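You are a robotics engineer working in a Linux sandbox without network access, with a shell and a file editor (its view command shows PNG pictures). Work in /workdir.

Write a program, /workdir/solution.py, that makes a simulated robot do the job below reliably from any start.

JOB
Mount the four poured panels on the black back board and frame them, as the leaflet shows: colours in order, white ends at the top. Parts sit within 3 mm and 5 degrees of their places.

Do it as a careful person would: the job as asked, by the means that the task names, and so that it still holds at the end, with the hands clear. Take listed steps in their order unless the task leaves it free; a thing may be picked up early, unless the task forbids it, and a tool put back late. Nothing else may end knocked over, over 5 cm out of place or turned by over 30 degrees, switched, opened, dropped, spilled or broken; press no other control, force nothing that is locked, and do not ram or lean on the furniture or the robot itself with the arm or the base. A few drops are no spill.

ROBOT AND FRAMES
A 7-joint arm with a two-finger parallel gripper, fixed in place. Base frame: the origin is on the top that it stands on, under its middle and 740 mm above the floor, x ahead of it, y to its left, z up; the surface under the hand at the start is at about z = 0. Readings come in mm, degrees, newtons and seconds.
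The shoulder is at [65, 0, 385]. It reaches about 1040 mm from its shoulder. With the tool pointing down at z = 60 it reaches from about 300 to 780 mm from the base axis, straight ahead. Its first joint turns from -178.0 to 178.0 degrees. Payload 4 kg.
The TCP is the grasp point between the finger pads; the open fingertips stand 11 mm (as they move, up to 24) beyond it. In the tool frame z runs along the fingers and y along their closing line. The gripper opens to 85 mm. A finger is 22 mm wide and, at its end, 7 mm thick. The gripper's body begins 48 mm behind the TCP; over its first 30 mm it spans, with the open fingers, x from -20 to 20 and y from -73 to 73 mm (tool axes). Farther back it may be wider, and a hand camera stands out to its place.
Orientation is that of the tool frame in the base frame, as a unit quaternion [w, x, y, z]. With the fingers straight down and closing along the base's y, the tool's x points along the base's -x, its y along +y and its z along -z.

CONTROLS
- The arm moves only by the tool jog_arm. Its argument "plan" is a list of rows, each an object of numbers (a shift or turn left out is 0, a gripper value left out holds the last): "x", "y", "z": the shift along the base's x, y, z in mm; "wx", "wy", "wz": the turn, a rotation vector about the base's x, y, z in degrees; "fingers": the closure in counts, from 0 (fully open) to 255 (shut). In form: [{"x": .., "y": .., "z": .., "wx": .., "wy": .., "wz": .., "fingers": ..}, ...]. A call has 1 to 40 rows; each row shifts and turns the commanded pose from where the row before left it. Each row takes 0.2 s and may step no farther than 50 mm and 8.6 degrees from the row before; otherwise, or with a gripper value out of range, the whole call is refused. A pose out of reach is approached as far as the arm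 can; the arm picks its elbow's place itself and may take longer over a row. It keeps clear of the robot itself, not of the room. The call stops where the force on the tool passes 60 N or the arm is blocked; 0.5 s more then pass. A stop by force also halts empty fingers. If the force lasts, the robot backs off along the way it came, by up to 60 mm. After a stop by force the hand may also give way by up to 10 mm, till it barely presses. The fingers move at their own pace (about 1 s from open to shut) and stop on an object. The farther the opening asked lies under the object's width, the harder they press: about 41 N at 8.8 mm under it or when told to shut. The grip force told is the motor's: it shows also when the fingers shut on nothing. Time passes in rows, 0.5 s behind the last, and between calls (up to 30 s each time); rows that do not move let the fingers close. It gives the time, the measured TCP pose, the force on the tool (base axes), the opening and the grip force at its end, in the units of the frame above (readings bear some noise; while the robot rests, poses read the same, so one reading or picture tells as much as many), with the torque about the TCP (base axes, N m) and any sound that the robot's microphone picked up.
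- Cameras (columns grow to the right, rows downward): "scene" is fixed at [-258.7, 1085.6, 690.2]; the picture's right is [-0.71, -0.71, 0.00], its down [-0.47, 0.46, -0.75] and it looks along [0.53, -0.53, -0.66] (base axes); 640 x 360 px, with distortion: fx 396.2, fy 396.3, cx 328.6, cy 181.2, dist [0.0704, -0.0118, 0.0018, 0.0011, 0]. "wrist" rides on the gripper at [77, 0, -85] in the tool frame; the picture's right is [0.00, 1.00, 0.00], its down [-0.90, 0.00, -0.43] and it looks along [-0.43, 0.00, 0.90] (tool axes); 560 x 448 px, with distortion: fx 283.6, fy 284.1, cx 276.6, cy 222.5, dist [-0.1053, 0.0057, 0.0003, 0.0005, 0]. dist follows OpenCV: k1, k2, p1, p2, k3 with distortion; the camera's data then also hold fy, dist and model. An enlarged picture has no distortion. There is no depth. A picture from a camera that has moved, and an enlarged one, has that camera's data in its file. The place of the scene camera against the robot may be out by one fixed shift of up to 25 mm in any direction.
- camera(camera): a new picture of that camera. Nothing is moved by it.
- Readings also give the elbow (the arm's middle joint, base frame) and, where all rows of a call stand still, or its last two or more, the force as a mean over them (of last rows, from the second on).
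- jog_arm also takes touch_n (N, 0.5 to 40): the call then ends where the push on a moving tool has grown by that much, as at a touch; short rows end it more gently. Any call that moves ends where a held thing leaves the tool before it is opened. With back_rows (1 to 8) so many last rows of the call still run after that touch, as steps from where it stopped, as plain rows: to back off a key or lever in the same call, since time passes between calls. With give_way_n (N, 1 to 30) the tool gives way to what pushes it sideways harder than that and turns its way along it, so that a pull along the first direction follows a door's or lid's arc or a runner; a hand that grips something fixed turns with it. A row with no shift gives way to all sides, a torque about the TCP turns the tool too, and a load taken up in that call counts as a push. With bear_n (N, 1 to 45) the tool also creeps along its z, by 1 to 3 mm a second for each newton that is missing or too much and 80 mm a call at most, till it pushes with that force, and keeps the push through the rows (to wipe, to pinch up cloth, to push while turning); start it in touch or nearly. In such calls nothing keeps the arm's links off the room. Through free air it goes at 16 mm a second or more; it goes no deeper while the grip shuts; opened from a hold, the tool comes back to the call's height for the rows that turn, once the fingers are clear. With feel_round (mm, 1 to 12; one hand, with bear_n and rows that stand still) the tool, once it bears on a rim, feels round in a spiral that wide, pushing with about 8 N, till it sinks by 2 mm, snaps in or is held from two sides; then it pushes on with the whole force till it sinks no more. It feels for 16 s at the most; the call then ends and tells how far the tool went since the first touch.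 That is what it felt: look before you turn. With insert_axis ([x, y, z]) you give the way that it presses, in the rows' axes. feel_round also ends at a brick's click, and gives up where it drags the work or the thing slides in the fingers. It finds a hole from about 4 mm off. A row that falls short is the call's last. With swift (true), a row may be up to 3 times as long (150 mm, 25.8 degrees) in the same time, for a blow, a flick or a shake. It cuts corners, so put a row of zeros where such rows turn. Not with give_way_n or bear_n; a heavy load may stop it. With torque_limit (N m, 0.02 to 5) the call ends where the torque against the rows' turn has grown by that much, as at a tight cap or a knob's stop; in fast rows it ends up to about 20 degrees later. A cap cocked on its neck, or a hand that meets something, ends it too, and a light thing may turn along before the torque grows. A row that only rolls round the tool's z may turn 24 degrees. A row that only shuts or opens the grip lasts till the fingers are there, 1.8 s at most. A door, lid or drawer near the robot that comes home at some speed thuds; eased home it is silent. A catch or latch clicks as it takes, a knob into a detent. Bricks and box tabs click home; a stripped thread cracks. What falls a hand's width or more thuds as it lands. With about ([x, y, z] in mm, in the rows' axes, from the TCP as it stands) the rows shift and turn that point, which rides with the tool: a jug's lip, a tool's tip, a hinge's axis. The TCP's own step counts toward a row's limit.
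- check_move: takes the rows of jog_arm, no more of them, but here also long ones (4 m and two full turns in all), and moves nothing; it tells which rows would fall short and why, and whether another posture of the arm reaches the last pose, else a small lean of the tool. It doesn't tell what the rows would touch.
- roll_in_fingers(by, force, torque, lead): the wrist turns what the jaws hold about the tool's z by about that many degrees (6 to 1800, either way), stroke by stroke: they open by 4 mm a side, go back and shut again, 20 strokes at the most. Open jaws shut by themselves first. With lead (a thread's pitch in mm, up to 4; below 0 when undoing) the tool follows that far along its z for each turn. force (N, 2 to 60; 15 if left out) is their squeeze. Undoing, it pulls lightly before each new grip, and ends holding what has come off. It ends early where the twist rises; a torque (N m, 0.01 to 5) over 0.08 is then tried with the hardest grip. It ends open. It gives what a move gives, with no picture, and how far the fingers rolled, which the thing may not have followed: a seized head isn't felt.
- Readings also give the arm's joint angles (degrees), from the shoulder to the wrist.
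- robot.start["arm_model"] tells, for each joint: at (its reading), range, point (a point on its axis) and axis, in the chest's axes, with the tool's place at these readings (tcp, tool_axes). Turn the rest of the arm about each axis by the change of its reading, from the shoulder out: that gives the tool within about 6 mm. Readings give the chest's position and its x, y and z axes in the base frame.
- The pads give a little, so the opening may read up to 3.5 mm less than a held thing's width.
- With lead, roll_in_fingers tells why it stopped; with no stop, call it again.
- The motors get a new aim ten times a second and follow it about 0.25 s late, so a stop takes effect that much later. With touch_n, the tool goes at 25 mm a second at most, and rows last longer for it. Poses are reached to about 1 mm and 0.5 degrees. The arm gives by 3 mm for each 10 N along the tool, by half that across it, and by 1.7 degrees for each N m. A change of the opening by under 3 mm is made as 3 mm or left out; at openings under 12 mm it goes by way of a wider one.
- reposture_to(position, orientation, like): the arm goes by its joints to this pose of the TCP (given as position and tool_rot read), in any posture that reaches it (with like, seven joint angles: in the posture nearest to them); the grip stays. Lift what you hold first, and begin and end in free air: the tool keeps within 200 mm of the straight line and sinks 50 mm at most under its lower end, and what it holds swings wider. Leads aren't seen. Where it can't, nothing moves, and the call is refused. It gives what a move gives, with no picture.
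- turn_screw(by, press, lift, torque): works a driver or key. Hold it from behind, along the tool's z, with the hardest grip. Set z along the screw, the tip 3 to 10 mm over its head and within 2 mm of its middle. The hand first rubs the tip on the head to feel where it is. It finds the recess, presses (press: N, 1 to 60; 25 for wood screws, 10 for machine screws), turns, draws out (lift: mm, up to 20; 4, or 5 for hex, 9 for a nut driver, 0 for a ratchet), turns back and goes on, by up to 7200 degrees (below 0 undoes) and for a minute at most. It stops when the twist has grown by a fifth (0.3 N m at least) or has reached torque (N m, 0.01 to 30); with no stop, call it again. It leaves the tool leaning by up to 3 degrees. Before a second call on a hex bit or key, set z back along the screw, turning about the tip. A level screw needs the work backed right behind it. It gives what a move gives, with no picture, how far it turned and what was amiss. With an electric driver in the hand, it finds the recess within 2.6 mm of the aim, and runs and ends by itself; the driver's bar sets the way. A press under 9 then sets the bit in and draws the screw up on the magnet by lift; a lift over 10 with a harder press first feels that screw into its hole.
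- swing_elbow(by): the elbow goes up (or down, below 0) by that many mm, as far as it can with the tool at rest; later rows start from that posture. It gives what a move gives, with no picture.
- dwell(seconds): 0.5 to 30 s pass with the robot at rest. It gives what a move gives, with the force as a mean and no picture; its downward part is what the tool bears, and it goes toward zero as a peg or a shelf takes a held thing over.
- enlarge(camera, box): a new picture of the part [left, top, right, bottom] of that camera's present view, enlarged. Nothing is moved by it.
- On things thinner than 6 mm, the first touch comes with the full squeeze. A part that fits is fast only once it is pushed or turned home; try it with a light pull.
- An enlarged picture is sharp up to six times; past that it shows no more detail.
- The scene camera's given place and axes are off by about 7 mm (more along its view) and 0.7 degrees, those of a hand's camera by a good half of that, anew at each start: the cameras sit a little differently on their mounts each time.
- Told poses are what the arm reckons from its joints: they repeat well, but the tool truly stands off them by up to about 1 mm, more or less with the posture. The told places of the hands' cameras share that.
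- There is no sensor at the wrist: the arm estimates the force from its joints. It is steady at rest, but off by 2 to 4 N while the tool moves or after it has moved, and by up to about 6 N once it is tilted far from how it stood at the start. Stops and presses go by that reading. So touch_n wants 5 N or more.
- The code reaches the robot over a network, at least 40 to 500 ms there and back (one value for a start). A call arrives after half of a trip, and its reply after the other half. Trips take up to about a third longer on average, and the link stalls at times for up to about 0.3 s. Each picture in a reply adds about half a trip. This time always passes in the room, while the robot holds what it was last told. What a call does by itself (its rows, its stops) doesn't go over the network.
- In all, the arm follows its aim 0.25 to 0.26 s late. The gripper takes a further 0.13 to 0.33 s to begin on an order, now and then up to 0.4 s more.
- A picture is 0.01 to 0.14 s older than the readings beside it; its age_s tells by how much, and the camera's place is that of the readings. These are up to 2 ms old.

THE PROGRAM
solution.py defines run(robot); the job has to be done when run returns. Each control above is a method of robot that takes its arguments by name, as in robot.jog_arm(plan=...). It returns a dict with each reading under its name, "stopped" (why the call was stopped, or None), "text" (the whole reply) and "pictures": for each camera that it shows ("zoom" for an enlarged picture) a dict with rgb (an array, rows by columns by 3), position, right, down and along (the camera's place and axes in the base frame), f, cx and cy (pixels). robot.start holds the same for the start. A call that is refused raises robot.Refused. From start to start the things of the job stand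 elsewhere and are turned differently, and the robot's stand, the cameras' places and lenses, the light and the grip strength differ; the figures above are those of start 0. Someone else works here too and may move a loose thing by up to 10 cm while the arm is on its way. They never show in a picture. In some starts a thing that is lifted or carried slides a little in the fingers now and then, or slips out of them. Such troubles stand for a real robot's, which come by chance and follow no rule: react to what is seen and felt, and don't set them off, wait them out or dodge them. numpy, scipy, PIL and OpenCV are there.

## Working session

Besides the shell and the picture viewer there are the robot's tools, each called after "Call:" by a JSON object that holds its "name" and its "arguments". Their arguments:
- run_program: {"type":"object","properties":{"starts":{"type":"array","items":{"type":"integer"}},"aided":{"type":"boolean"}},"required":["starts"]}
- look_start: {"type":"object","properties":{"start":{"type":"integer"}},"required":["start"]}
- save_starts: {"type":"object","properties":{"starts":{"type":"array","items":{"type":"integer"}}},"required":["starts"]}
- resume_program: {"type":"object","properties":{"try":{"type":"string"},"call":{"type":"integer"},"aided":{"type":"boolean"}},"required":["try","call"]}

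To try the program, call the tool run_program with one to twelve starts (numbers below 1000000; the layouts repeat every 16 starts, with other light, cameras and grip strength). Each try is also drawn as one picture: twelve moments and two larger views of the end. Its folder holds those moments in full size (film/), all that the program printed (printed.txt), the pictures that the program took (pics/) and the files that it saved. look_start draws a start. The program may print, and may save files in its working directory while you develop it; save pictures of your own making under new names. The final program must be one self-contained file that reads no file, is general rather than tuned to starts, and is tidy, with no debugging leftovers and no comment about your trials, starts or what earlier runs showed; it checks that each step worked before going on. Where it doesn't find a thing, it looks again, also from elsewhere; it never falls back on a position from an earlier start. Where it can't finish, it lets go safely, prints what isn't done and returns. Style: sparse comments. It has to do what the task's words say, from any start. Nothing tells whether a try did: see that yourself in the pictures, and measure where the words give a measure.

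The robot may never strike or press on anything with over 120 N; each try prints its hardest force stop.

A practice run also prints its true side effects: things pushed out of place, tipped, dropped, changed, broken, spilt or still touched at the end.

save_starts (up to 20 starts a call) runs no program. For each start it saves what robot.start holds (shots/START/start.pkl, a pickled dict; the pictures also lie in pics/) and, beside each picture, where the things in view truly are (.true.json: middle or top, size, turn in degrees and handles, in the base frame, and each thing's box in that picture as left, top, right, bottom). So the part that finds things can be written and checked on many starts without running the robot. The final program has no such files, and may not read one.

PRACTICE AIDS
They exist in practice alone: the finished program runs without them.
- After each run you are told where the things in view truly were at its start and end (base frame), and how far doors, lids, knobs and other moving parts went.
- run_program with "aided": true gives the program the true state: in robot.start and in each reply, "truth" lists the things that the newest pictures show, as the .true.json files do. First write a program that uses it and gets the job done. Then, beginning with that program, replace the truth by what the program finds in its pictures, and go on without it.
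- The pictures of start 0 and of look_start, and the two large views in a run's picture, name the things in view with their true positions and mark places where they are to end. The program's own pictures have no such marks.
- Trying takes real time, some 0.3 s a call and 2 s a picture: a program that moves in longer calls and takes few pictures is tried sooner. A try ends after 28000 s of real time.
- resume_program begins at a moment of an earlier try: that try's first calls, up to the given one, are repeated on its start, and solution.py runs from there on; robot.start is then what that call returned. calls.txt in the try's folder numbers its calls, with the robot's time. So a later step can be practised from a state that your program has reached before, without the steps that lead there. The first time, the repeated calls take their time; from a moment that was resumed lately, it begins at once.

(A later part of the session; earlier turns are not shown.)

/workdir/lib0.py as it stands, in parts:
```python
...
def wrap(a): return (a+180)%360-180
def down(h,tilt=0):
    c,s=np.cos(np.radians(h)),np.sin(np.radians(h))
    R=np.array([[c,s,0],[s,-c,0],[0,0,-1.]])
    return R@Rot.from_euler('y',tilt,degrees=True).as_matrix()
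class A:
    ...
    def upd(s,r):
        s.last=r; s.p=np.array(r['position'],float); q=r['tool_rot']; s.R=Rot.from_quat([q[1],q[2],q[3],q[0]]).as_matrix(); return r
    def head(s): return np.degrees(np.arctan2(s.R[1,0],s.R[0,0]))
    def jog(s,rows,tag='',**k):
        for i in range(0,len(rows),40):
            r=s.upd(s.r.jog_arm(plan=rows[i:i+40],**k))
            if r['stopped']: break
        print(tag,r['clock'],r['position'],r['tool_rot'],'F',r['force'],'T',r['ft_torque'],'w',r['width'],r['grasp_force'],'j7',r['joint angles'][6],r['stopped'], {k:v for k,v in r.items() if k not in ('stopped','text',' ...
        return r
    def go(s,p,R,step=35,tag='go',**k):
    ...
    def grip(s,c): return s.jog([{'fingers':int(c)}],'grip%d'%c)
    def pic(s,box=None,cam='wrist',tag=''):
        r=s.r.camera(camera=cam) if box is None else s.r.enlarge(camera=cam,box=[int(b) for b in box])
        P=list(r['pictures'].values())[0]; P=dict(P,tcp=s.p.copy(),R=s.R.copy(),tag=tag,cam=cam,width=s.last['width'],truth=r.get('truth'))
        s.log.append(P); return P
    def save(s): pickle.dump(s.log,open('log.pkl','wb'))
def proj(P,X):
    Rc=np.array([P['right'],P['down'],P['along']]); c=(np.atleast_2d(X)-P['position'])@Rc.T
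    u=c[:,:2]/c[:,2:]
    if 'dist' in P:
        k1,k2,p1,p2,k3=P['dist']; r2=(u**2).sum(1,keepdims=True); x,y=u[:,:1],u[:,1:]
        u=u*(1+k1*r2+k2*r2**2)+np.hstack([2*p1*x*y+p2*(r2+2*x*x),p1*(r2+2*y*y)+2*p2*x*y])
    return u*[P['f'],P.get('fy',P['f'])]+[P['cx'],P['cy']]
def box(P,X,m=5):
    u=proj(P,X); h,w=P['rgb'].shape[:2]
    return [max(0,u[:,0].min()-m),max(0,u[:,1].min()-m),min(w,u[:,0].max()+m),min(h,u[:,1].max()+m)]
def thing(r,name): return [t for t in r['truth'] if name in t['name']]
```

View /workdir/runs/004_start4/film.png

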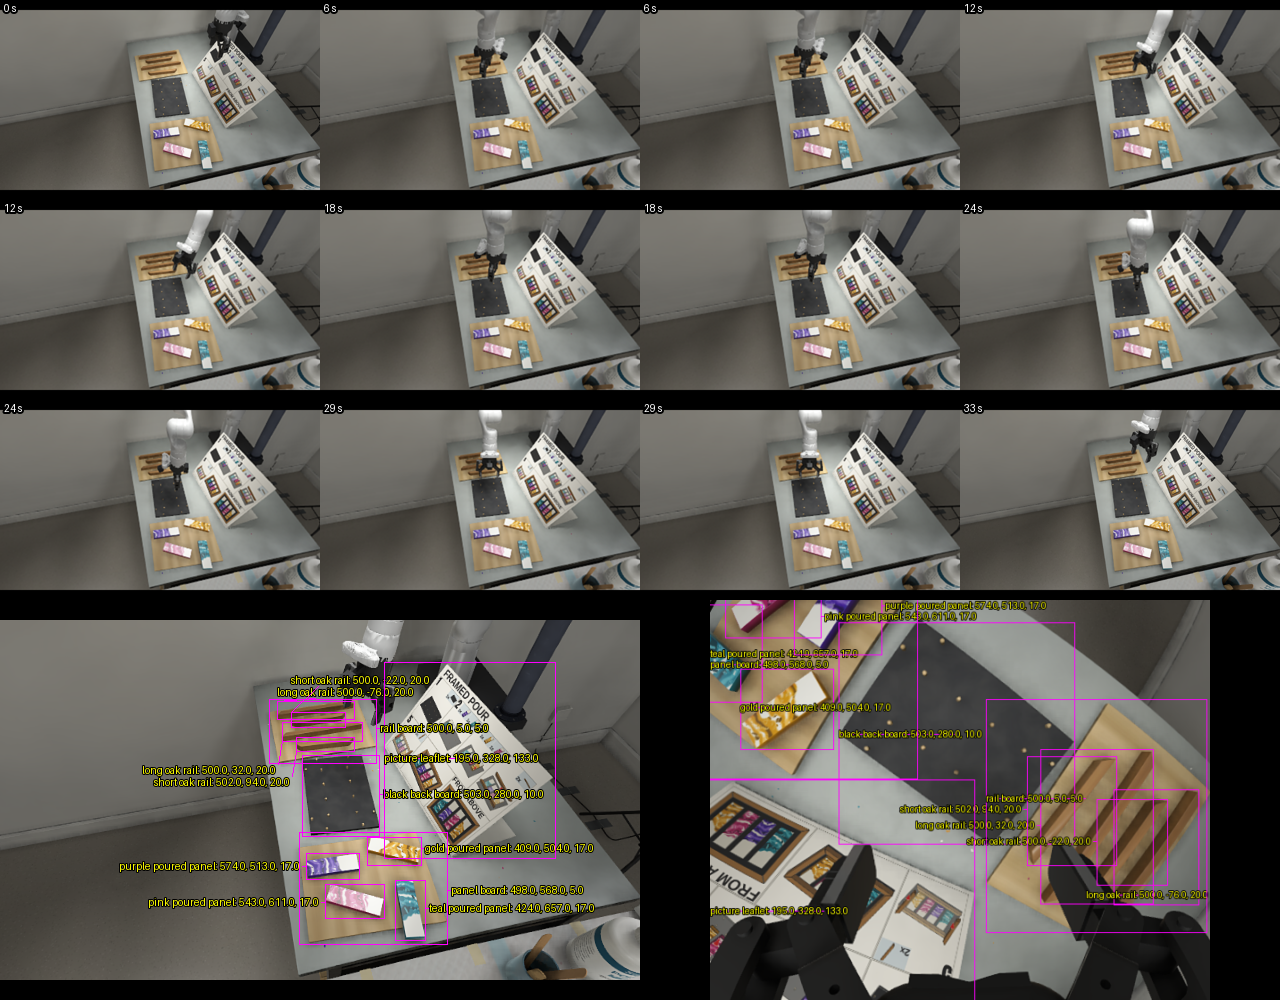

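```bash
cd /workdir; ls runs/004_start4 runs/004_start4/film; cat runs/004_start4/calls.txt | head -5; python3 -c "
import pickle,cv2,numpy as np
L=pickle.load(open('runs/004_start4/log.pkl','rb'))
ims=[cv2.resize(P['rgb'],(280*3//2,224*3//2),interpolation=cv2.INTER_AREA) for P in L if P['tag']=='board']
cv2.imwrite('t1.png',np.vstack([np.hstack(ims[:4]),np.hstack(ims[4:8])])[...,::-1])
"
```

```text
runs/004_start4:
calls.txt
film
film.png
log.pkl
pics
printed.txt
solution.py

runs/004_start4/film:
00_0s.png
01_6s.png
02_6s.png
03_12s.png
04_12s.png
05_18s.png
06_18s.png
07_24s.png
08_24s.png
09_29s.png
10_29s.png
11_33s.png
1 2.9 s jog_arm
2 5.0 s jog_arm
3 5.9 s jog_arm
4 6.0 s camera
5 6.0 s enlarge
```

View /workdir/t1.png

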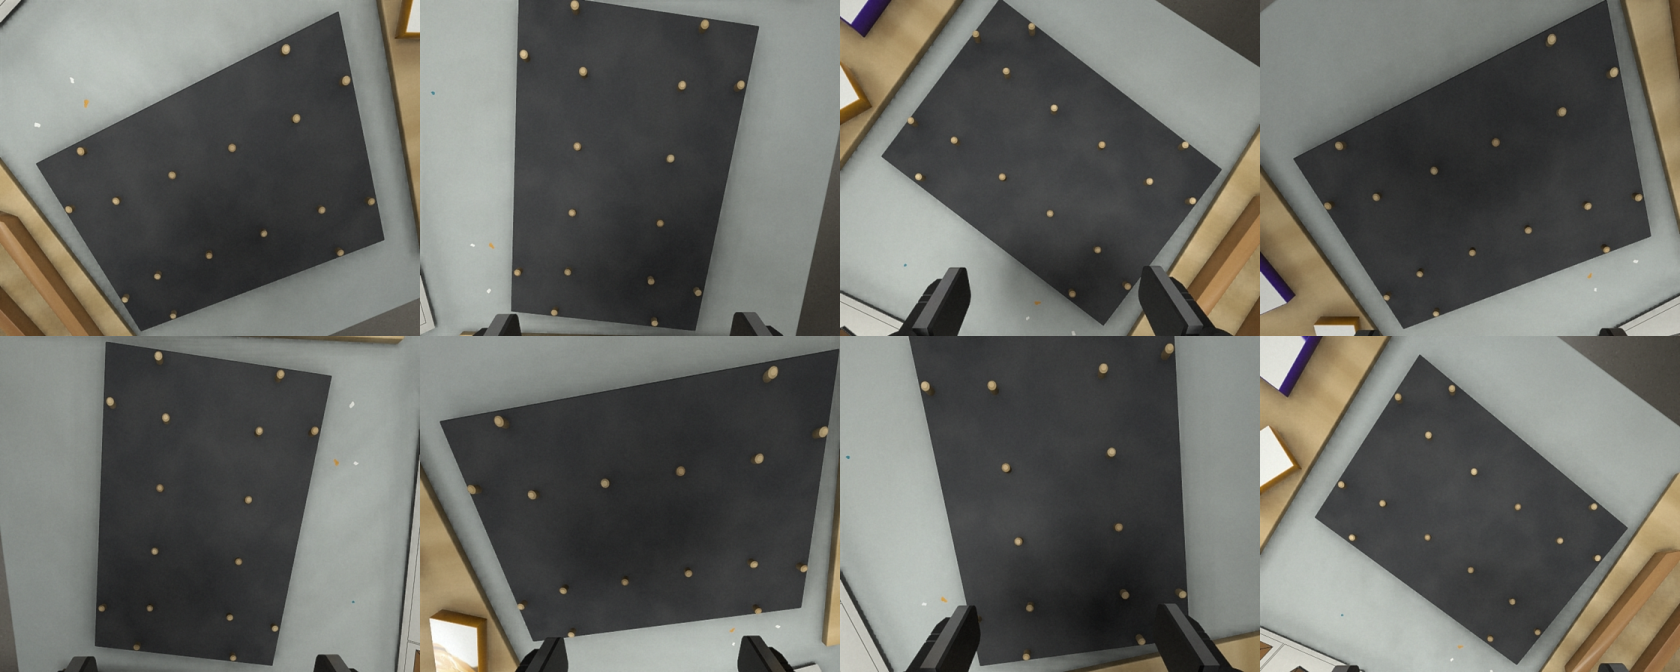

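```bash
cd /workdir; cat > ba.py <<'E'
from lib0 import *
from scipy.optimize import least_squares
np.set_printoptions(precision=2,suppress=True,linewidth=150)
L=[P for P in pickle.load(open('runs/004_start4/log.pkl','rb')) if P['tag']]
def blobs(P):
    im=P['rgb'].astype(np.float32); g=cv2.GaussianBlur(im[...,0],(0,0),1)
    k=int(P['f']/200*16)|1
    bg=cv2.morphologyEx(g,cv2.MORPH_OPEN,cv2.getStructuringElement(cv2.MORPH_ELLIPSE,(k,k)))
    t=g-bg; n,lab,st,ce=cv2.connectedComponentsWithStats(((t>25)&(bg<90)).astype(np.uint8)); out=[]
    for i in range(1,n):
        if st[i,4]<15: continue
        m=lab==i; m&=t>0.7*t[m].max(); yy,xx=np.nonzero(m); out.append([xx.mean(),yy.mean()])
    return np.array(out)
def cor(P,e):
    Rc=np.array([P['right'],P['down'],P['along']]).T
    R2=Rc@Rot.from_rotvec(e[3:6],degrees=True).as_matrix()
    return dict(P,position=P['position']+Rc@e[:3],right=R2[:,0],down=R2[:,1],along=R2[:,2])
M=np.array([[sx*x,sy*y,0] for x,y in((28,40),(84,40),(90,86),(126,55)) for sx in(-1,1) for sy in(-1,1)],float)
Rb=Rot.from_euler('z',-95,degrees=True).as_matrix(); X=M@Rb.T+[503,280,20]
B=[blobs(P) for P in L]; e=np.zeros(6)
for tol in (12,6,2):
    obs=[]
    for P,b in zip(L,B):
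        u=proj(cor(P,e),X); d=np.linalg.norm(u[:,None]-b[None],axis=2); j=d.argmin(1); ok=d.min(1)*250/P['f']<tol
        obs.append((np.nonzero(ok)[0],b[j[ok]]))
    def res(v): return np.concatenate([((proj(cor(P,v[:6]),v[6:].reshape(-1,3)[i])-u)*250/P['f']).ravel() for P,(i,u) in zip(L,obs)])
    s=least_squares(res,np.r_[e,X.ravel()],loss='soft_l1',f_scale=.3); e=s.x[:6]; X=s.x[6:].reshape(-1,3)
    print(len(s.fun),e,np.median(abs(s.fun)),s.fun.std())
c=X.mean(0); y=np.degrees(np.angle(np.sum(((X-c)[:,0]+1j*(X-c)[:,1])*(M[:,0]-1j*M[:,1])))); print(c,y)
print((X-c)@Rot.from_euler('z',y,degrees=True).as_matrix())
for P,(i,u) in zip(L,obs):
    if len(i): print(P['tag'],len(i),((proj(cor(P,e),X[i])-u)*250/P['f']).mean(0),((proj(cor(P,e),X[i])-u)*250/P['f']).std(0),P['R'].T@(P['position']-P['tcp']))
pickle.dump((e,c,y),open('ba4.pkl','wb'))
E
python3 ba.py
```

```text
352 [-3.26 -0.39 -1.14  0.03  0.22  1.14] 0.15658649647706288 0.8587350842769209
350 [-3.24 -0.43 -1.09  0.03  0.22  1.13] 0.15512433868578465 0.34686297489625384
348 [-3.24 -0.42 -1.08  0.03  0.24  1.07] 0.15662808173458057 0.23695117693774456
[503.4  279.46  18.46] -95.75849407578134
[[ -28.13  -40.03    0.07]
 [ -28.1    40.07    0.17]
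 [  28.01  -40.12    0.17]
 [  27.92   40.14    0.23]
 [ -84.05  -40.02    0.37]
 [ -84.08   40.13    0.42]
 [  84.12  -40.      0.  ]
 [  84.08   40.08   -0.02]
 [ -90.19  -87.1    -0.09]
 [ -89.96   86.99    0.48]
 [  90.37  -87.36   -0.71]
 [  90.11   87.19   -0.24]
 [-127.26  -50.1    -0.51]
 [-126.97   50.07   -0.29]
 [ 127.11  -50.17   -0.03]
 [ 127.01   50.23   -0.01]]
board 14 [ 0.06 -0.03] [0.19 0.12] [ 75.97  -0.09 -84.41]
board 15 [0.26 0.02] [0.1  0.17] [ 75.97   0.37 -84.27]
board 16 [0.13 0.18] [0.22 0.16] [ 77.17   0.79 -84.42]
quarter 6 [ 0.24 -0.09] [0.41 0.11] [ 77.17   0.79 -84.42]
quarter 6 [-0.06 -0.13] [0.05 0.14] [ 77.17   0.79 -84.42]
quarter 6 [-0.08 -0.03] [0.11 0.12] [ 77.17   0.79 -84.42]
quarter 6 [-0.15 -0.25] [0.05 0.06] [ 77.17   0.79 -84.42]
board 15 [-0.06  0.15] [0.15 0.12] [ 77.73   0.28 -84.23]
board 15 [-0.22  0.15] [0.15 0.14] [ 77.54  -0.17 -84.47]
board 16 [0.23 0.12] [0.23 0.18] [ 77.46   0.37 -84.36]
quarter 3 [ 0.35 -0.18] [0.21 0.14] [ 77.46   0.37 -84.36]
quarter 4 [ 0.2  -0.14] [0.33 0.03] [ 77.46   0.37 -84.36]
quarter 4 [ 0.19 -0.3 ] [0.2  0.07] [ 77.46   0.37 -84.36]
quarter 4 [ 0.12 -0.22] [0.28 0.05] [ 77.46   0.37 -84.36]
board 13 [-0.2   0.14] [0.18 0.09] [ 76.34   1.02 -84.65]
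quarter 3 [-0.2  -0.14] [0.14 0.06] [ 76.34   1.02 -84.65]
quarter 3 [-0.45 -0.19] [0.17 0.07] [ 76.34   1.02 -84.65]
quarter 4 [-0.19  0.01] [0.12 0.03] [ 76.34   1.02 -84.65]
quarter 5 [-0.54 -0.01] [0.15 0.16] [ 76.34   1.02 -84.65]
board 16 [-0.02 -0.17] [0.08 0.12] [ 76.72   1.2  -84.39]
```

```bash
cd /workdir
python3 - <<'E'
s=open('lib0.py').read()
i=s.index("        print(tag,r['clock']"); j=s.index("        return r\n    def go")
s=s[:i]+"""        print(tag,r['clock'],r['position'],r['tool_rot'],'F',r['force'],'T',r['ft_torque'],'w',r['width'],r['grasp_force'],'J',[int(x) for x in r['joint angles']],'E',[int(x) for x in r['elbow']],r['stopped'], {k:v for k,v in r.items() if k not in ('stopped','text','clock','position','tool_rot','force','ft_torque','width','grasp_force','joint angles','elbow',"joints allow a turn about the tool's z of",'chest position','chest axes','truth','pictures','mean force')} or '',file=LOG,flush=True)\n"""+s[j:]
s=s.replace("SH=np","LOG=open('log.txt','w')\nSH=np")
open('lib0.py','w').write(s)
E
cat > e2.py <<'E'
def run(robot):
    a=A(robot); c=np.array([503.4,279.46,0]); y=-95.76
    a.go([540,280,280],a.R)
    R=down(y+90); a.go(c+[0,0,100],R)
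    for cnt in (0,60,100,125,170,205,255):
        a.grip(cnt); a.go(c+[0,0,45],R); a.jog([{'z':-1.}]*30,'touch',touch_n=6); a.jog([{}]*2); a.jog([{'z':15.}])
    a.go(c+[0,0,80],R); a.go([372,280,80],down(0)); a.go([372,280,35],down(0)); a.jog([{'z':-1.}]*30,'table',touch_n=6); a.jog([{}]*2); a.jog([{'z':40.}]*3)
    S=robot.start['pictures']['scene']
    for name,k,pre,z in (('purple',0,80,33),('short',1,150,37)):
        t=thing(robot.start,name)[k]; p=np.array(t['centre']); h=t['yaw']+(90 if name=='purple' else 0); h=h if abs(wrap(h-30))<90 else h+180
        R=down(h); a.grip(pre); a.go([p[0],p[1],130],R); a.pic(); a.go([p[0],p[1],z],R); a.pic(); a.grip(255); a.pic(); a.go([p[0],p[1],100],R); a.pic()
        a.go([560,350,250],down(0))
        zt=S['position']-[560,350,400]; zt[2]=0; zt/=np.linalg.norm(zt); hh=np.degrees(np.arctan2(zt[1],zt[0]))
        a.go([560,350,300],down(hh)); a.go([580,430,450],down(hh,100)); a.jog([{}]*2)
        a.pic(box(S,a.p+np.array([[100,100,100],[-100,-100,-100],[100,-100,0],[-100,100,0]])*.8),'scene',tag='under'); a.pic(box(S,a.p+a.R@[40,0,20]+np.array([[100,100,100],[-100,-100,-100],[100,-100,0],[-100,100,0]])*.25),'scene',tag='under'); a.pic()
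        a.go([560,350,300],down(hh)); a.go([p[0],p[1],130],R); a.go([p[0],p[1],z+1],R); a.grip(pre); a.go([p[0],p[1],130],R)
    a.save()
E
cat lib0.py e2.py > solution.py
```

```text
(no output)
```

Call:
{"name": "run_program", "arguments": {"starts": [4], "aided": true}}

```text
start 4: the program ran to its end; ended at 132 s after 87 calls; force stops 0; side effects: none; picture: runs/005_start4/film.png
truly, at the start (base frame, mm): black back board middle [503.0, 280.0, 10.0], turned -95.0 degrees; long oak rail middle [500.0, -76.0, 20.0], turned 180.0 degrees; long oak rail middle [500.0, 32.0, 20.0], turned 180.0 degrees; short oak rail middle [500.0, -22.0, 20.0], turned 0.0 degrees; short oak rail middle [502.0, 94.0, 20.0], turned -4.0 degrees; teal poured panel middle [424.0, 657.0, 17.0], turned -9.0 degrees; purple poured panel middle [574.0, 513.0, 17.0], turned 86.0 degrees; pink poured panel middle [543.0, 611.0, 17.0], turned 61.0 degrees; gold poured panel middle [409.0, 504.0, 17.0], turned -119.0 degrees; picture leaflet middle [195.0, 328.0, 133.0], turned 97.0 degrees
truly, at the end (base frame, mm): black back board middle [503.0, 280.0, 10.0], turned -95.0 degrees; long oak rail middle [500.0, -76.0, 20.0], turned 180.0 degrees; long oak rail middle [500.0, 32.0, 20.0], turned 180.0 degrees; short oak rail middle [500.0, -22.0, 20.0], turned 0.0 degrees; short oak rail middle [593.0, 386.0, 19.0], turned 0.0 degrees; teal poured panel middle [424.0, 657.0, 17.0], turned -9.0 degrees; purple poured panel middle [576.0, 514.0, 17.0], turned 86.0 degrees; pink poured panel middle [543.0, 611.0, 17.0], turned 61.0 degrees; gold poured panel middle [409.0, 504.0, 17.0], turned -119.0 degrees; rail board middle [500.0, 5.0, 5.0],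 turned 90.0 degrees; picture leaflet middle [195.0, 328.0, 133.0], turned 97.0 degrees
truly, parts that move: gold bottle lid turns from 0 (shut) to 150 (open) degrees: 0 at the start, 0 to 0 on the way, 0 at the end
```

```bash
cd /workdir; sed 's/, /,/g' runs/005_start4/log.txt | awk 'NR<3 || /touch|table/ || NR>38' | cut -c1-260; python3 -c "
import pickle,cv2,numpy as np
L=pickle.load(open('runs/005_start4/log.pkl','rb'))
ims=[cv2.resize(P['rgb'],(400,320 if P['cam']=='wrist' else 225),interpolation=cv2.INTER_AREA) for P in L]
ims=[np.pad(i,((0,320-len(i)),(0,0),(0,0))) for i in ims]
ims=ims[:7]+[ims[0]*0]+ims[7:]+[ims[0]*0]
cv2.imwrite('t1.png',np.vstack([np.hstack(ims[i:i+4]) for i in range(0,16,4)])[...,::-1])
"
```

```text
go 2.3 [539.9,280.6,279.3] [-0.001,0.0,1.0,0.0] F [1.6,0.6,1.8] T [-0.01,0.04,0.03] w 85.2 0.0 J [28,39,-3,73,2,67,148] E [297,121,710] None 
go 7.7 [503.8,280.3,99.6] [-0.001,0.999,-0.052,0.0] F [1.4,0.5,0.9] T [0.27,-0.05,0.23] w 85.2 0.0 J [54,55,39,91,-43,49,-4] E [268,281,618] None 
touch 15.7 [503.3,279.8,21.7] [0.0,0.999,-0.047,0.0] F [0.1,-0.3,0.3] T [0.24,-0.23,0.29] w 85.2 0.2 J [51,63,34,90,-48,41,0] E [298,294,569] stopped in row 28: the force on the tool changed by as much as was asked; the commanded pose now lies on the row's lin
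touch 24.1 [503.7,279.6,28.7] [0.0,0.999,-0.051,0.0] F [0.0,0.0,1.3] T [0.23,-0.18,0.24] w 65.3 0.1 J [51,62,34,90,-48,42,-1] E [297,291,574] stopped in row 21: the force on the tool changed by as much as was asked; the commanded pose now lies on the row's lin
touch 31.9 [504.9,279.7,31.3] [0.0,0.999,-0.051,0.0] F [0.8,-0.5,0.6] T [0.21,0.04,0.37] w 52.4 0.1 J [51,62,34,90,-47,42,-1] E [297,290,575] stopped in row 18: the force on the tool changed by as much as was asked; the commanded pose now lies on the row's lin
touch 39.1 [503.6,280.0,32.9] [0.0,0.999,-0.051,-0.001] F [1.1,-0.9,1.2] T [0.12,0.06,0.24] w 43.2 0.0 J [51,62,33,90,-46,42,-2] E [296,289,578] stopped in row 16: the force on the tool changed by as much as was asked; the commanded pose now lies on the row's 
touch 46.2 [503.5,280.2,34.8] [0.0,0.999,-0.051,0.0] F [-0.6,0.2,3.8] T [0.2,-0.28,0.17] w 28.3 0.1 J [51,61,33,90,-46,42,-2] E [295,287,580] stopped in row 15: the force on the tool changed by as much as was asked; the commanded pose now lies on the row's lin
touch 53.2 [503.6,280.5,35.1] [0.0,0.999,-0.051,0.0] F [0.6,0.6,1.1] T [0.06,0.0,0.02] w 16.4 0.0 J [51,61,33,90,-45,42,-2] E [296,286,581] stopped in row 14: the force on the tool changed by as much as was asked; the commanded pose now lies on the row's line,
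touch 60.6 [504.0,279.4,34.8] [0.0,0.999,-0.051,0.0] F [0.3,0.1,1.4] T [0.04,-0.25,0.0] w 0.0 14.0 J [51,61,32,90,-45,41,-2] E [298,285,582] stopped in row 15: the force on the tool changed by as much as was asked; the commanded pose now lies on the row's line
go 64.3 [371.7,279.6,80.7] [0.001,1.0,-0.001,0.003] F [0.1,0.7,1.0] T [0.03,-0.25,0.07] w 0.0 16.6 J [62,48,30,113,-46,30,1] E [211,279,660] None 
go 65.5 [371.9,279.9,33.7] [0.0,1.0,-0.001,-0.002] F [0.9,-0.7,0.9] T [0.02,0.01,0.17] w 0.0 17.2 J [58,53,24,112,-51,25,5] E [245,287,630] None 
table 69.0 [372.7,280.4,23.9] [0.0,1.0,-0.001,-0.002] F [0.4,-0.8,2.1] T [0.16,0.04,0.25] w 0.0 17.0 J [57,55,22,112,-52,23,5] E [251,288,623] stopped in row 15: the force on the tool changed by as much as was asked; the commanded pose now lies on the row's li
 69.9 [372.8,280.5,23.9] [0.0,1.0,-0.002,-0.002] F [0.7,-0.6,1.7] T [0.17,0.05,0.26] w 0.0 17.3 J [57,55,22,112,-52,23,5] E [251,288,623] None 
 71.0 [372.5,279.6,144.1] [-0.002,1.0,-0.002,-0.001] F [-0.5,-0.1,0.6] T [0.11,-0.21,0.13] w 0.0 16.9 J [66,41,36,112,-38,39,-6] E [179,252,700] None 
grip80 72.8 [372.7,280.5,143.6] [0.001,1.0,-0.001,-0.002] F [0.6,0.4,-0.4] T [-0.03,-0.09,0.19] w 58.4 0.0 J [66,41,36,111,-37,39,-6] E [179,253,698] None 
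go 75.6 [574.0,511.6,129.1] [-0.001,0.999,-0.034,-0.003] F [0.9,0.1,0.3] T [0.09,0.0,0.24] w 58.0 0.1 J [49,79,38,17,-38,87,-42] E [334,310,458] None 
go 76.8 [575.2,515.0,37.1] [-0.002,0.999,-0.033,0.002] F [1.2,0.7,2.9] T [0.05,-0.05,0.05] w 58.4 0.1 J [49,86,37,17,-37,79,-42] E [338,314,405] None 
grip255 78.7 [574.2,513.7,34.4] [0.0,0.999,-0.034,0.002] F [0.9,1.4,0.8] T [-0.1,-0.04,0.05] w 42.0 22.4 J [49,86,37,18,-37,78,-42] E [335,316,406] None 
go 79.7 [573.3,512.9,100.6] [0.001,0.999,-0.034,0.001] F [0.8,0.6,-0.5] T [0.25,-0.16,0.0] w 42.0 22.8 J [50,80,36,19,-36,83,-42] E [331,315,449] None 
go 81.9 [560.9,350.2,249.9] [0.0,1.0,-0.004,-0.002] F [1.4,-0.1,-0.8] T [0.31,0.11,0.2] w 42.0 23.1 J [52,52,41,61,-32,76,-16] E [270,262,638] None 
go 84.7 [559.7,350.6,299.7] [0.001,0.763,0.647,0.001] F [0.0,-0.1,-0.4] T [-0.06,-0.12,-0.09] w 42.0 22.8 J [45,46,23,57,-17,78,55] E [282,214,671] None 
go 89.0 [562.8,369.4,339.5] [0.294,0.951,0.01,0.092] F [3.8,-1.2,-1.9] T [0.11,0.33,0.13] w 42.0 22.5 J [54,68,37,12,0,115,-33] E [296,314,533] None {'out of reach,approached as far as the arm can': 'row 1 (row 1: joint 6 at its end (1 is at the shoulder); sho
 90.0 [563.0,369.2,339.1] [0.294,0.951,0.01,0.092] F [3.9,-1.4,-2.0] T [0.11,0.33,0.14] w 42.0 22.3 J [54,68,37,12,0,115,-33] E [296,314,533] None 
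go 93.9 [560.4,349.4,300.8] [0.003,0.764,0.646,-0.002] F [0.2,0.4,-0.4] T [0.02,-0.08,0.25] w 42.0 22.2 J [38,46,7,56,-5,78,48] E [303,184,676] None 
go 96.8 [573.0,514.1,130.1] [-0.002,0.999,-0.037,0.002] F [2.2,0.4,-1.1] T [0.07,0.05,0.16] w 42.0 22.4 J [47,78,20,17,-20,84,-45] E [342,300,469] None 
go 97.9 [576.0,514.1,40.0] [0.0,0.999,-0.036,0.001] F [2.7,1.2,7.0] T [0.08,0.18,0.31] w 42.0 22.6 J [47,86,20,15,-20,79,-45] E [349,304,411] None 
grip80 100.1 [575.9,514.0,39.8] [0.0,0.999,-0.036,0.001] F [1.0,-0.3,0.3] T [0.18,0.14,0.31] w 58.0 0.1 J [47,86,20,15,-20,79,-45] E [349,304,411] None 
go 101.3 [572.2,510.8,123.6] [0.003,0.999,-0.033,-0.003] F [-0.7,-0.4,1.4] T [0.2,-0.21,0.01] w 58.0 0.0 J [47,78,19,17,-19,84,-45] E [343,299,465] None 
grip150 102.4 [572.3,511.9,124.3] [0.003,0.999,-0.033,-0.003] F [0.0,0.9,1.5] T [-0.23,-0.12,0.0] w 35.2 0.0 J [47,79,19,16,-19,85,-45] E [345,299,462] None 
go 105.7 [502.1,94.0,129.4] [-0.002,0.999,-0.033,-0.001] F [0.4,0.5,1.0] T [0.11,-0.02,0.05] w 35.2 0.0 J [21,41,13,105,-16,34,0] E [323,95,698] None 
go 106.9 [501.8,94.7,35.9] [0.002,0.999,-0.037,0.001] F [1.1,0.5,1.4] T [0.17,-0.08,0.08] w 35.2 0.1 J [18,53,9,105,-19,22,1] E [381,100,636] None 
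grip255 108.3 [501.9,94.5,36.3] [0.001,0.999,-0.037,0.002] F [1.8,0.4,1.7] T [0.2,0.03,0.08] w 16.0 23.0 J [18,53,9,105,-19,22,1] E [382,100,637] None 
go 109.5 [501.9,93.7,100.9] [-0.001,0.999,-0.034,0.0] F [0.7,0.6,0.6] T [0.23,-0.01,-0.06] w 16.0 22.6 J [20,45,13,106,-19,31,1] E [341,101,681] None 
go 112.2 [560.9,350.5,250.0] [0.002,1.0,-0.002,0.001] F [0.6,-0.4,0.7] T [0.13,-0.17,0.15] w 0.0 17.3 J [43,48,18,61,-14,71,-26] E [295,213,660] stopped in row 9: the held thing left the tool; the commanded pose is now the measured one {'heard': 'thud','stoppe
go 114.9 [559.7,349.9,299.5] [0.001,0.764,0.645,-0.001] F [0.6,-1.2,0.4] T [0.34,-0.01,0.27] w 0.0 17.8 J [34,46,0,56,0,77,45] E [313,167,676] None 
go 118.9 [563.5,369.6,337.9] [0.295,0.951,0.01,0.089] F [2.8,-1.1,-0.6] T [0.3,0.33,0.05] w 0.0 17.7 J [52,70,35,8,0,117,-33] E [305,312,524] None {'out of reach,approached as far as the arm can': 'row 1 (row 1: joint 6 at its end (1 is at the shoulder); short
 119.9 [563.6,369.6,338.0] [0.295,0.951,0.009,0.09] F [2.7,-0.9,-0.6] T [0.3,0.3,0.06] w 0.0 17.5 J [52,70,35,8,0,117,-33] E [305,312,524] None 
go 123.8 [561.6,349.3,300.4] [0.0,0.762,0.647,-0.002] F [0.2,0.0,0.0] T [0.12,-0.07,0.08] w 0.0 17.6 J [37,46,6,55,-5,78,48] E [304,182,675] None 
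go 127.3 [501.4,95.5,130.1] [-0.001,0.999,-0.036,0.0] F [-0.1,-0.7,0.7] T [0.36,-0.31,0.04] w 0.0 17.9 J [27,42,22,105,-26,36,7] E [318,126,692] None 
go 128.4 [502.1,93.9,37.3] [-0.001,0.999,-0.037,0.0] F [1.2,-0.3,0.9] T [0.2,0.05,0.33] w 0.0 17.5 J [23,53,17,105,-33,25,14] E [375,128,632] None 
grip150 130.6 [502.0,92.8,37.5] [-0.001,0.999,-0.037,-0.001] F [0.6,-0.7,0.6] T [0.18,-0.07,0.2] w 34.8 0.0 J [22,53,17,105,-33,25,13] E [375,127,632] None 
go 131.8 [501.9,94.6,130.2] [0.002,0.999,-0.034,0.002] F [1.3,1.2,-0.3] T [-0.01,0.0,-0.02] w 34.8 0.1 J [28,42,24,105,-27,36,8] E [315,130,692] None 
```

View /workdir/t1.png

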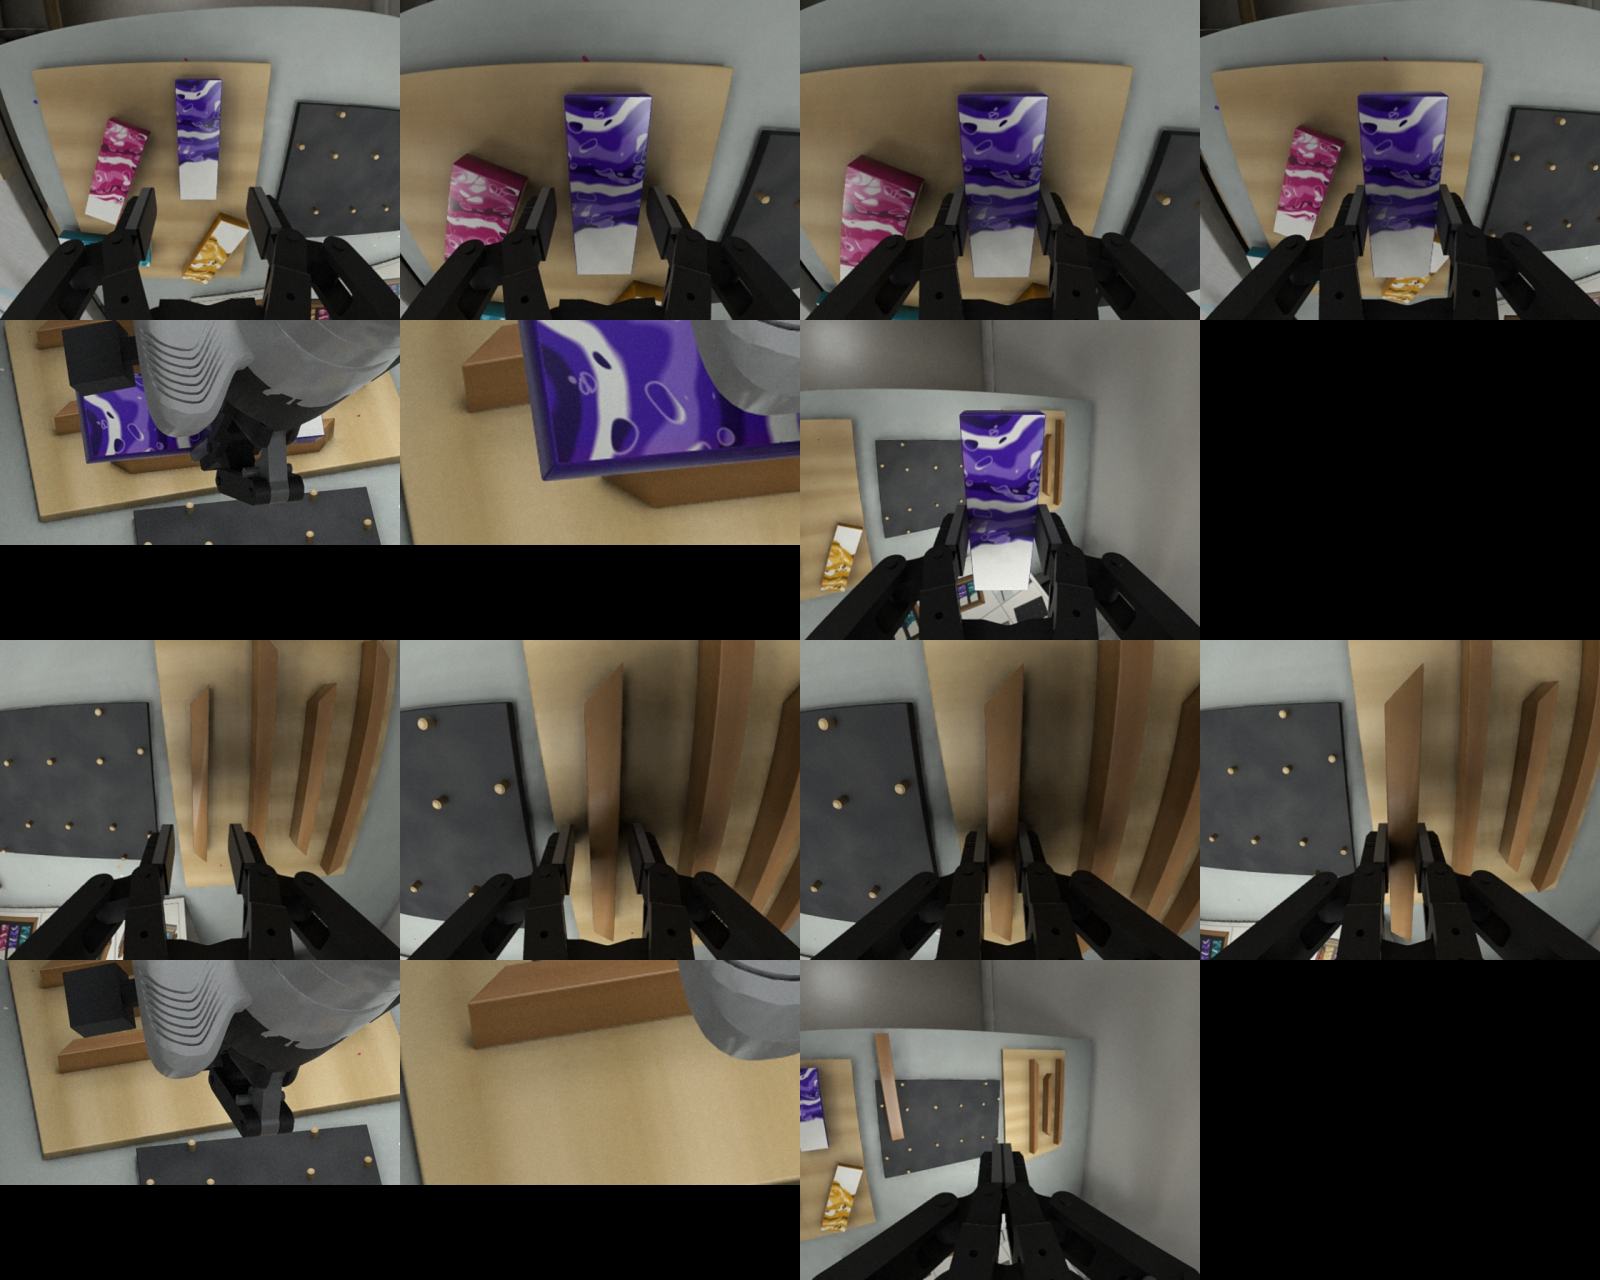

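```bash
cd /workdir
cat > e3.py <<'E'
def run(robot):
    a=A(robot)
    S=robot.start['pictures']['scene']
    a.go(a.p+[40,0,0],a.R)
    for name,k,pre,z in (('short',1,150,37),('purple',0,80,33),('long',1,150,37)):
        t=thing(robot.start,name)[k]; p=np.array(t['centre']); h=t['yaw']+(90 if name=='purple' else 0); az=np.degrees(np.arctan2(p[1],p[0]-60)); h=h if abs(wrap(h-az))<90 else h+180
        R=down(h); a.grip(pre); a.go([p[0],p[1],250],R); a.pic(); a.go([p[0],p[1],130],R); a.pic(); a.go([p[0],p[1],z],R); a.pic(); a.grip(255); a.pic(); a.go([p[0],p[1],100],R); a.pic()
        g=S['position']+S['along']*620; zt=-S['along']; hh=np.degrees(np.arctan2(zt[1],zt[0]))
        a.go([480,300,250],down(hh)); a.go(g,down(hh,85)); a.jog([{}]*2)
        a.pic(box(S,a.p+np.array([[150,0,20],[-150,0,20]])@a.R.T),'scene',tag='under'); a.pic(box(S,a.p+np.array([[60,20,20],[20,-20,20]] if name!='long' else [[110,20,20],[70,-20,20]])@a.R.T),'scene',tag='under')
        a.go([480,300,250],down(hh)); a.go([p[0],p[1],130],R); a.go([p[0],p[1],z+1],R); a.grip(pre); a.go([p[0],p[1],130],R)
    a.save()
E
cat lib0.py e3.py > solution.py
```

```text
(no output)
```

Call:
{"name": "run_program", "arguments": {"starts": [3], "aided": true}}

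```text
start 3: the program ran to its end; ended at 99 s after 64 calls; force stops 0; side effects: none; picture: runs/006_start3/film.png
truly, at the start (base frame, mm): black back board middle [405.0, 350.0, 10.0], turned 166.0 degrees; long oak rail middle [398.0, -15.0, 20.0], turned 177.0 degrees; long oak rail middle [383.0, 86.0, 20.0], turned 178.0 degrees; short oak rail middle [381.0, 32.0, 20.0], turned -2.0 degrees; short oak rail middle [389.0, 162.0, 20.0], turned 159.0 degrees; teal poured panel middle [320.0, 675.0, 17.0], turned -90.0 degrees; purple poured panel middle [480.0, 575.0, 17.0], turned 90.0 degrees; pink poured panel middle [520.0, 711.0, 17.0], turned 32.0 degrees; gold poured panel middle [320.0, 575.0, 17.0], turned 90.0 degrees; rail board middle [382.0, 59.0, 5.0], turned 88.0 degrees; picture leaflet middle [95.0, 371.0, 133.0], turned 90.0 degrees; panel board middle [400.0, 625.0, 5.0], turned 90.0 degrees
truly, at the end (base frame, mm): black back board middle [405.0, 350.0, 10.0], turned 166.0 degrees; long oak rail middle [398.0, -15.0, 20.0], turned 177.0 degrees; long oak rail middle [382.0, 86.0, 20.0], turned 178.0 degrees; short oak rail middle [381.0, 32.0, 20.0], turned -2.0 degrees; short oak rail middle [389.0, 162.0, 20.0], turned 159.0 degrees; teal poured panel middle [320.0, 675.0, 17.0], turned -90.0 degrees; purple poured panel middle [481.0, 576.0, 17.0], turned 90.0 degrees; pink poured panel middle [520.0, 711.0, 17.0], turned 32.0 degrees; gold poured panel middle [320.0, 575.0, 17.0], turned 90.0 degrees; rail board middle [382.0, 59.0, 5.0], turned 88.0 degrees; picture leaflet middle [95.0, 371.0, 133.0], turned 90.0 degrees; arm board middle [380.0, 20.0, -285.0], turned 90.0 degrees
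truly, parts that move: gold bottle lid turns from 0 (shut) to 150 (open) degrees: 0 at the start, 0 to 0 on the way, 0 at the end
```

```bash
cd /workdir; d=$(ls -d runs/*|tail -1); grep -c . $d/log.txt; grep -E "left|reach" $d/log.txt | cut -c1-300; grep grip255 $d/log.txt | cut -c1-150; python3 -c "
import pickle,cv2,numpy as np
L=pickle.load(open('$d/log.pkl','rb'))
ims=[P['rgb'] for P in L if P['tag']=='under']
cv2.imwrite('t1.png',np.vstack([np.hstack(ims[i:i+2]) for i in range(0,6,2)])[...,::-1])
"
```

```text
43
grip255 14.3 [389.0, 162.1, 37.4] [-0.001, 0.983, -0.183, -0.001] F [1.2, 1.7, -1.8] T [-0.37, 0.09, -0.09] w 16.0 39.6 J [33, 49, 10, 122, -45, 11, -
grip255 47.1 [479.4, 574.9, 33.6] [0.002, 1.0, 0.0, -0.001] F [0.1, 0.7, -0.3] T [-0.26, -0.06, -0.14] w 42.0 38.9 J [58, 81, 24, 28, -25, 72, -46] E 
grip255 78.9 [383.2, 86.3, 37.5] [0.001, 1.0, -0.018, 0.003] F [-1.3, -0.6, -1.3] T [-0.01, -0.32, -0.03] w 16.0 40.1 J [16, 48, 2, 128, -28, 3, 11] E
```

View /workdir/t1.png

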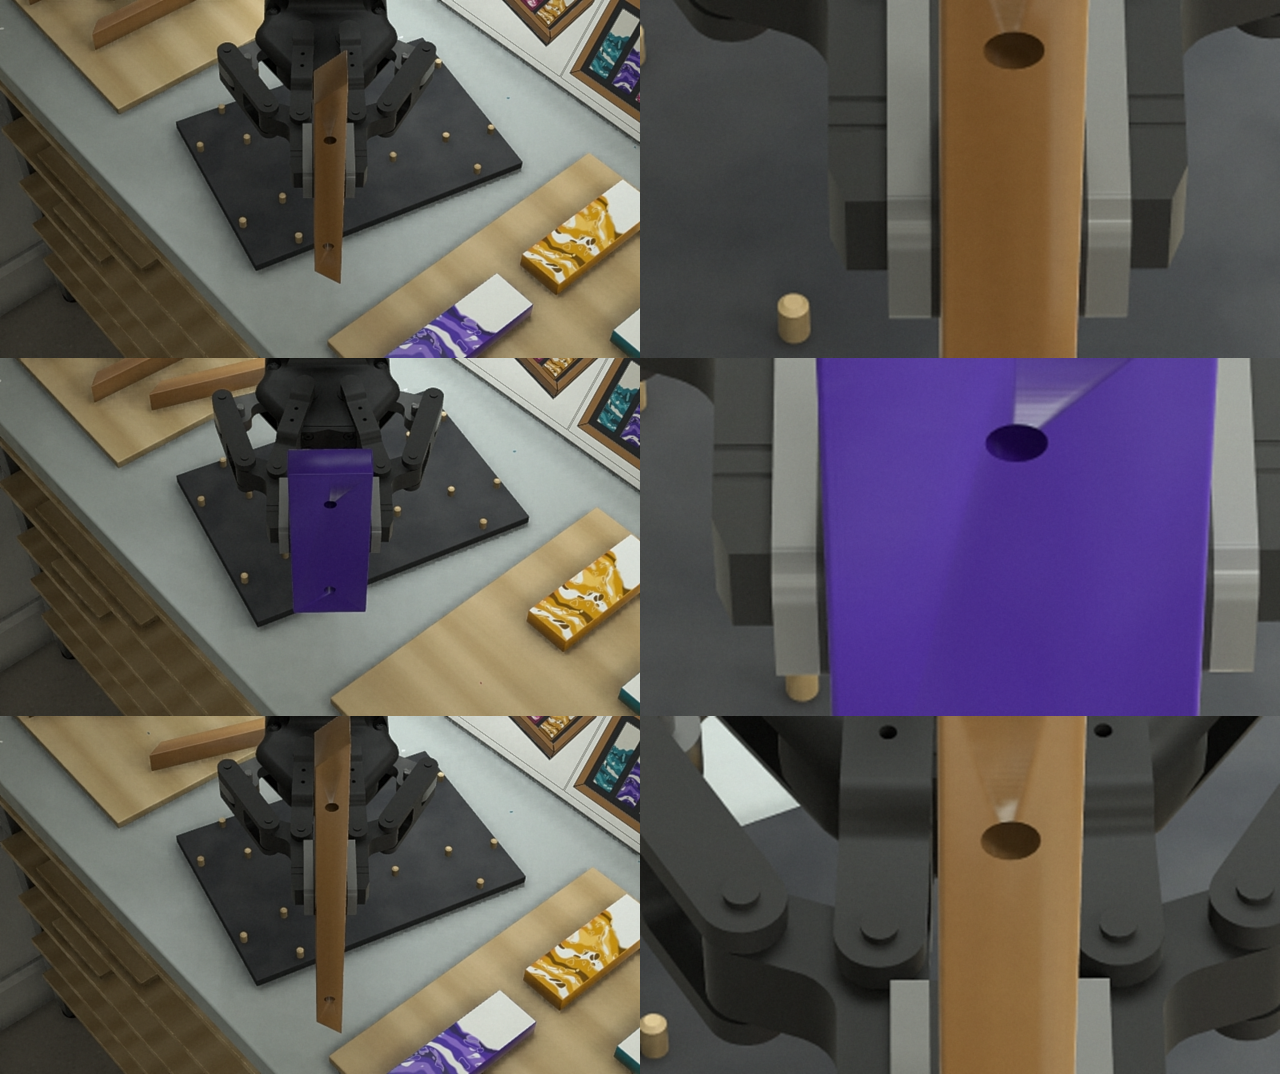

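```bash
cd /workdir
cat > e4.py <<'E'
def run(robot):
    a=A(robot); c=np.array([503.4,279.46,0]); y=-95.76
    a.go([540,280,280],a.R)
    R=down(y+90); a.go(c+[0,0,100],R)
    def rep(t):
        P=a.pic([200,100,300,180]); Rc=np.array([P['right'],P['down'],P['along']]).T
        print(t,a.p,P['position'],np.round(np.degrees(np.arctan2(Rc[1,0],Rc[0,0])),2),np.round(a.head(),2),np.round(P['position']-a.p-a.R@[77,0,-84.4],2),file=LOG,flush=True)
    rep('start')
    for row in [{},{},{'x':.3},{'x':.3},{'x':.3},{'y':.5},{'y':.5},{'x':-1.},{'y':-1.},{'wz':.2},{'wz':.2},{'wz':-.4},{'z':-10.},{'z':-10.},{'z':-10.},{'z':30.},{'fingers':100},{'fingers':130},{}]:
        a.jog([row]); rep(row)
    a.jog([{'z':-2.}]*10,touch_n=6); rep('touch20')
    a.jog([{'z':-2.}]*10,touch_n=6); rep('touch20')
    a.jog([{'z':40.}]); rep('up')
    a.save()
E
cat lib0.py e4.py > solution.py
```

```text
(no output)
```

Call:
{"name": "run_program", "arguments": {"starts": [4]}}

```text
start 4: the program ran to its end; ended at 32 s after 47 calls; force stops 0; side effects: none; picture: runs/007_start4/film.png
truly, at the start (base frame, mm): black back board middle [503.0, 280.0, 10.0], turned -95.0 degrees; long oak rail middle [500.0, -76.0, 20.0], turned 180.0 degrees; long oak rail middle [500.0, 32.0, 20.0], turned 180.0 degrees; short oak rail middle [500.0, -22.0, 20.0], turned 0.0 degrees; short oak rail middle [502.0, 94.0, 20.0], turned -4.0 degrees; teal poured panel middle [424.0, 657.0, 17.0], turned -9.0 degrees; purple poured panel middle [574.0, 513.0, 17.0], turned 86.0 degrees; pink poured panel middle [543.0, 611.0, 17.0], turned 61.0 degrees; gold poured panel middle [409.0, 504.0, 17.0], turned -119.0 degrees; picture leaflet middle [195.0, 328.0, 133.0],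 turned 97.0 degrees
truly, at the end (base frame, mm): black back board middle [503.0, 280.0, 10.0], turned -95.0 degrees; long oak rail middle [500.0, -76.0, 20.0], turned 180.0 degrees; long oak rail middle [500.0, 32.0, 20.0], turned 180.0 degrees; short oak rail middle [500.0, -22.0, 20.0], turned 0.0 degrees; short oak rail middle [502.0, 94.0, 20.0], turned -4.0 degrees; teal poured panel middle [424.0, 657.0, 17.0], turned -9.0 degrees; purple poured panel middle [574.0, 513.0, 17.0], turned 86.0 degrees; pink poured panel middle [543.0, 611.0, 17.0], turned 61.0 degrees; gold poured panel middle [409.0, 504.0, 17.0], turned -119.0 degrees; rail board middle [500.0, 5.0, 5.0], turned 90.0 degrees; picture leaflet middle [195.0, 328.0, 133.0], turned 97.0 degrees; panel board middle [498.0, 568.0, 5.0], turned 86.0 degrees
```

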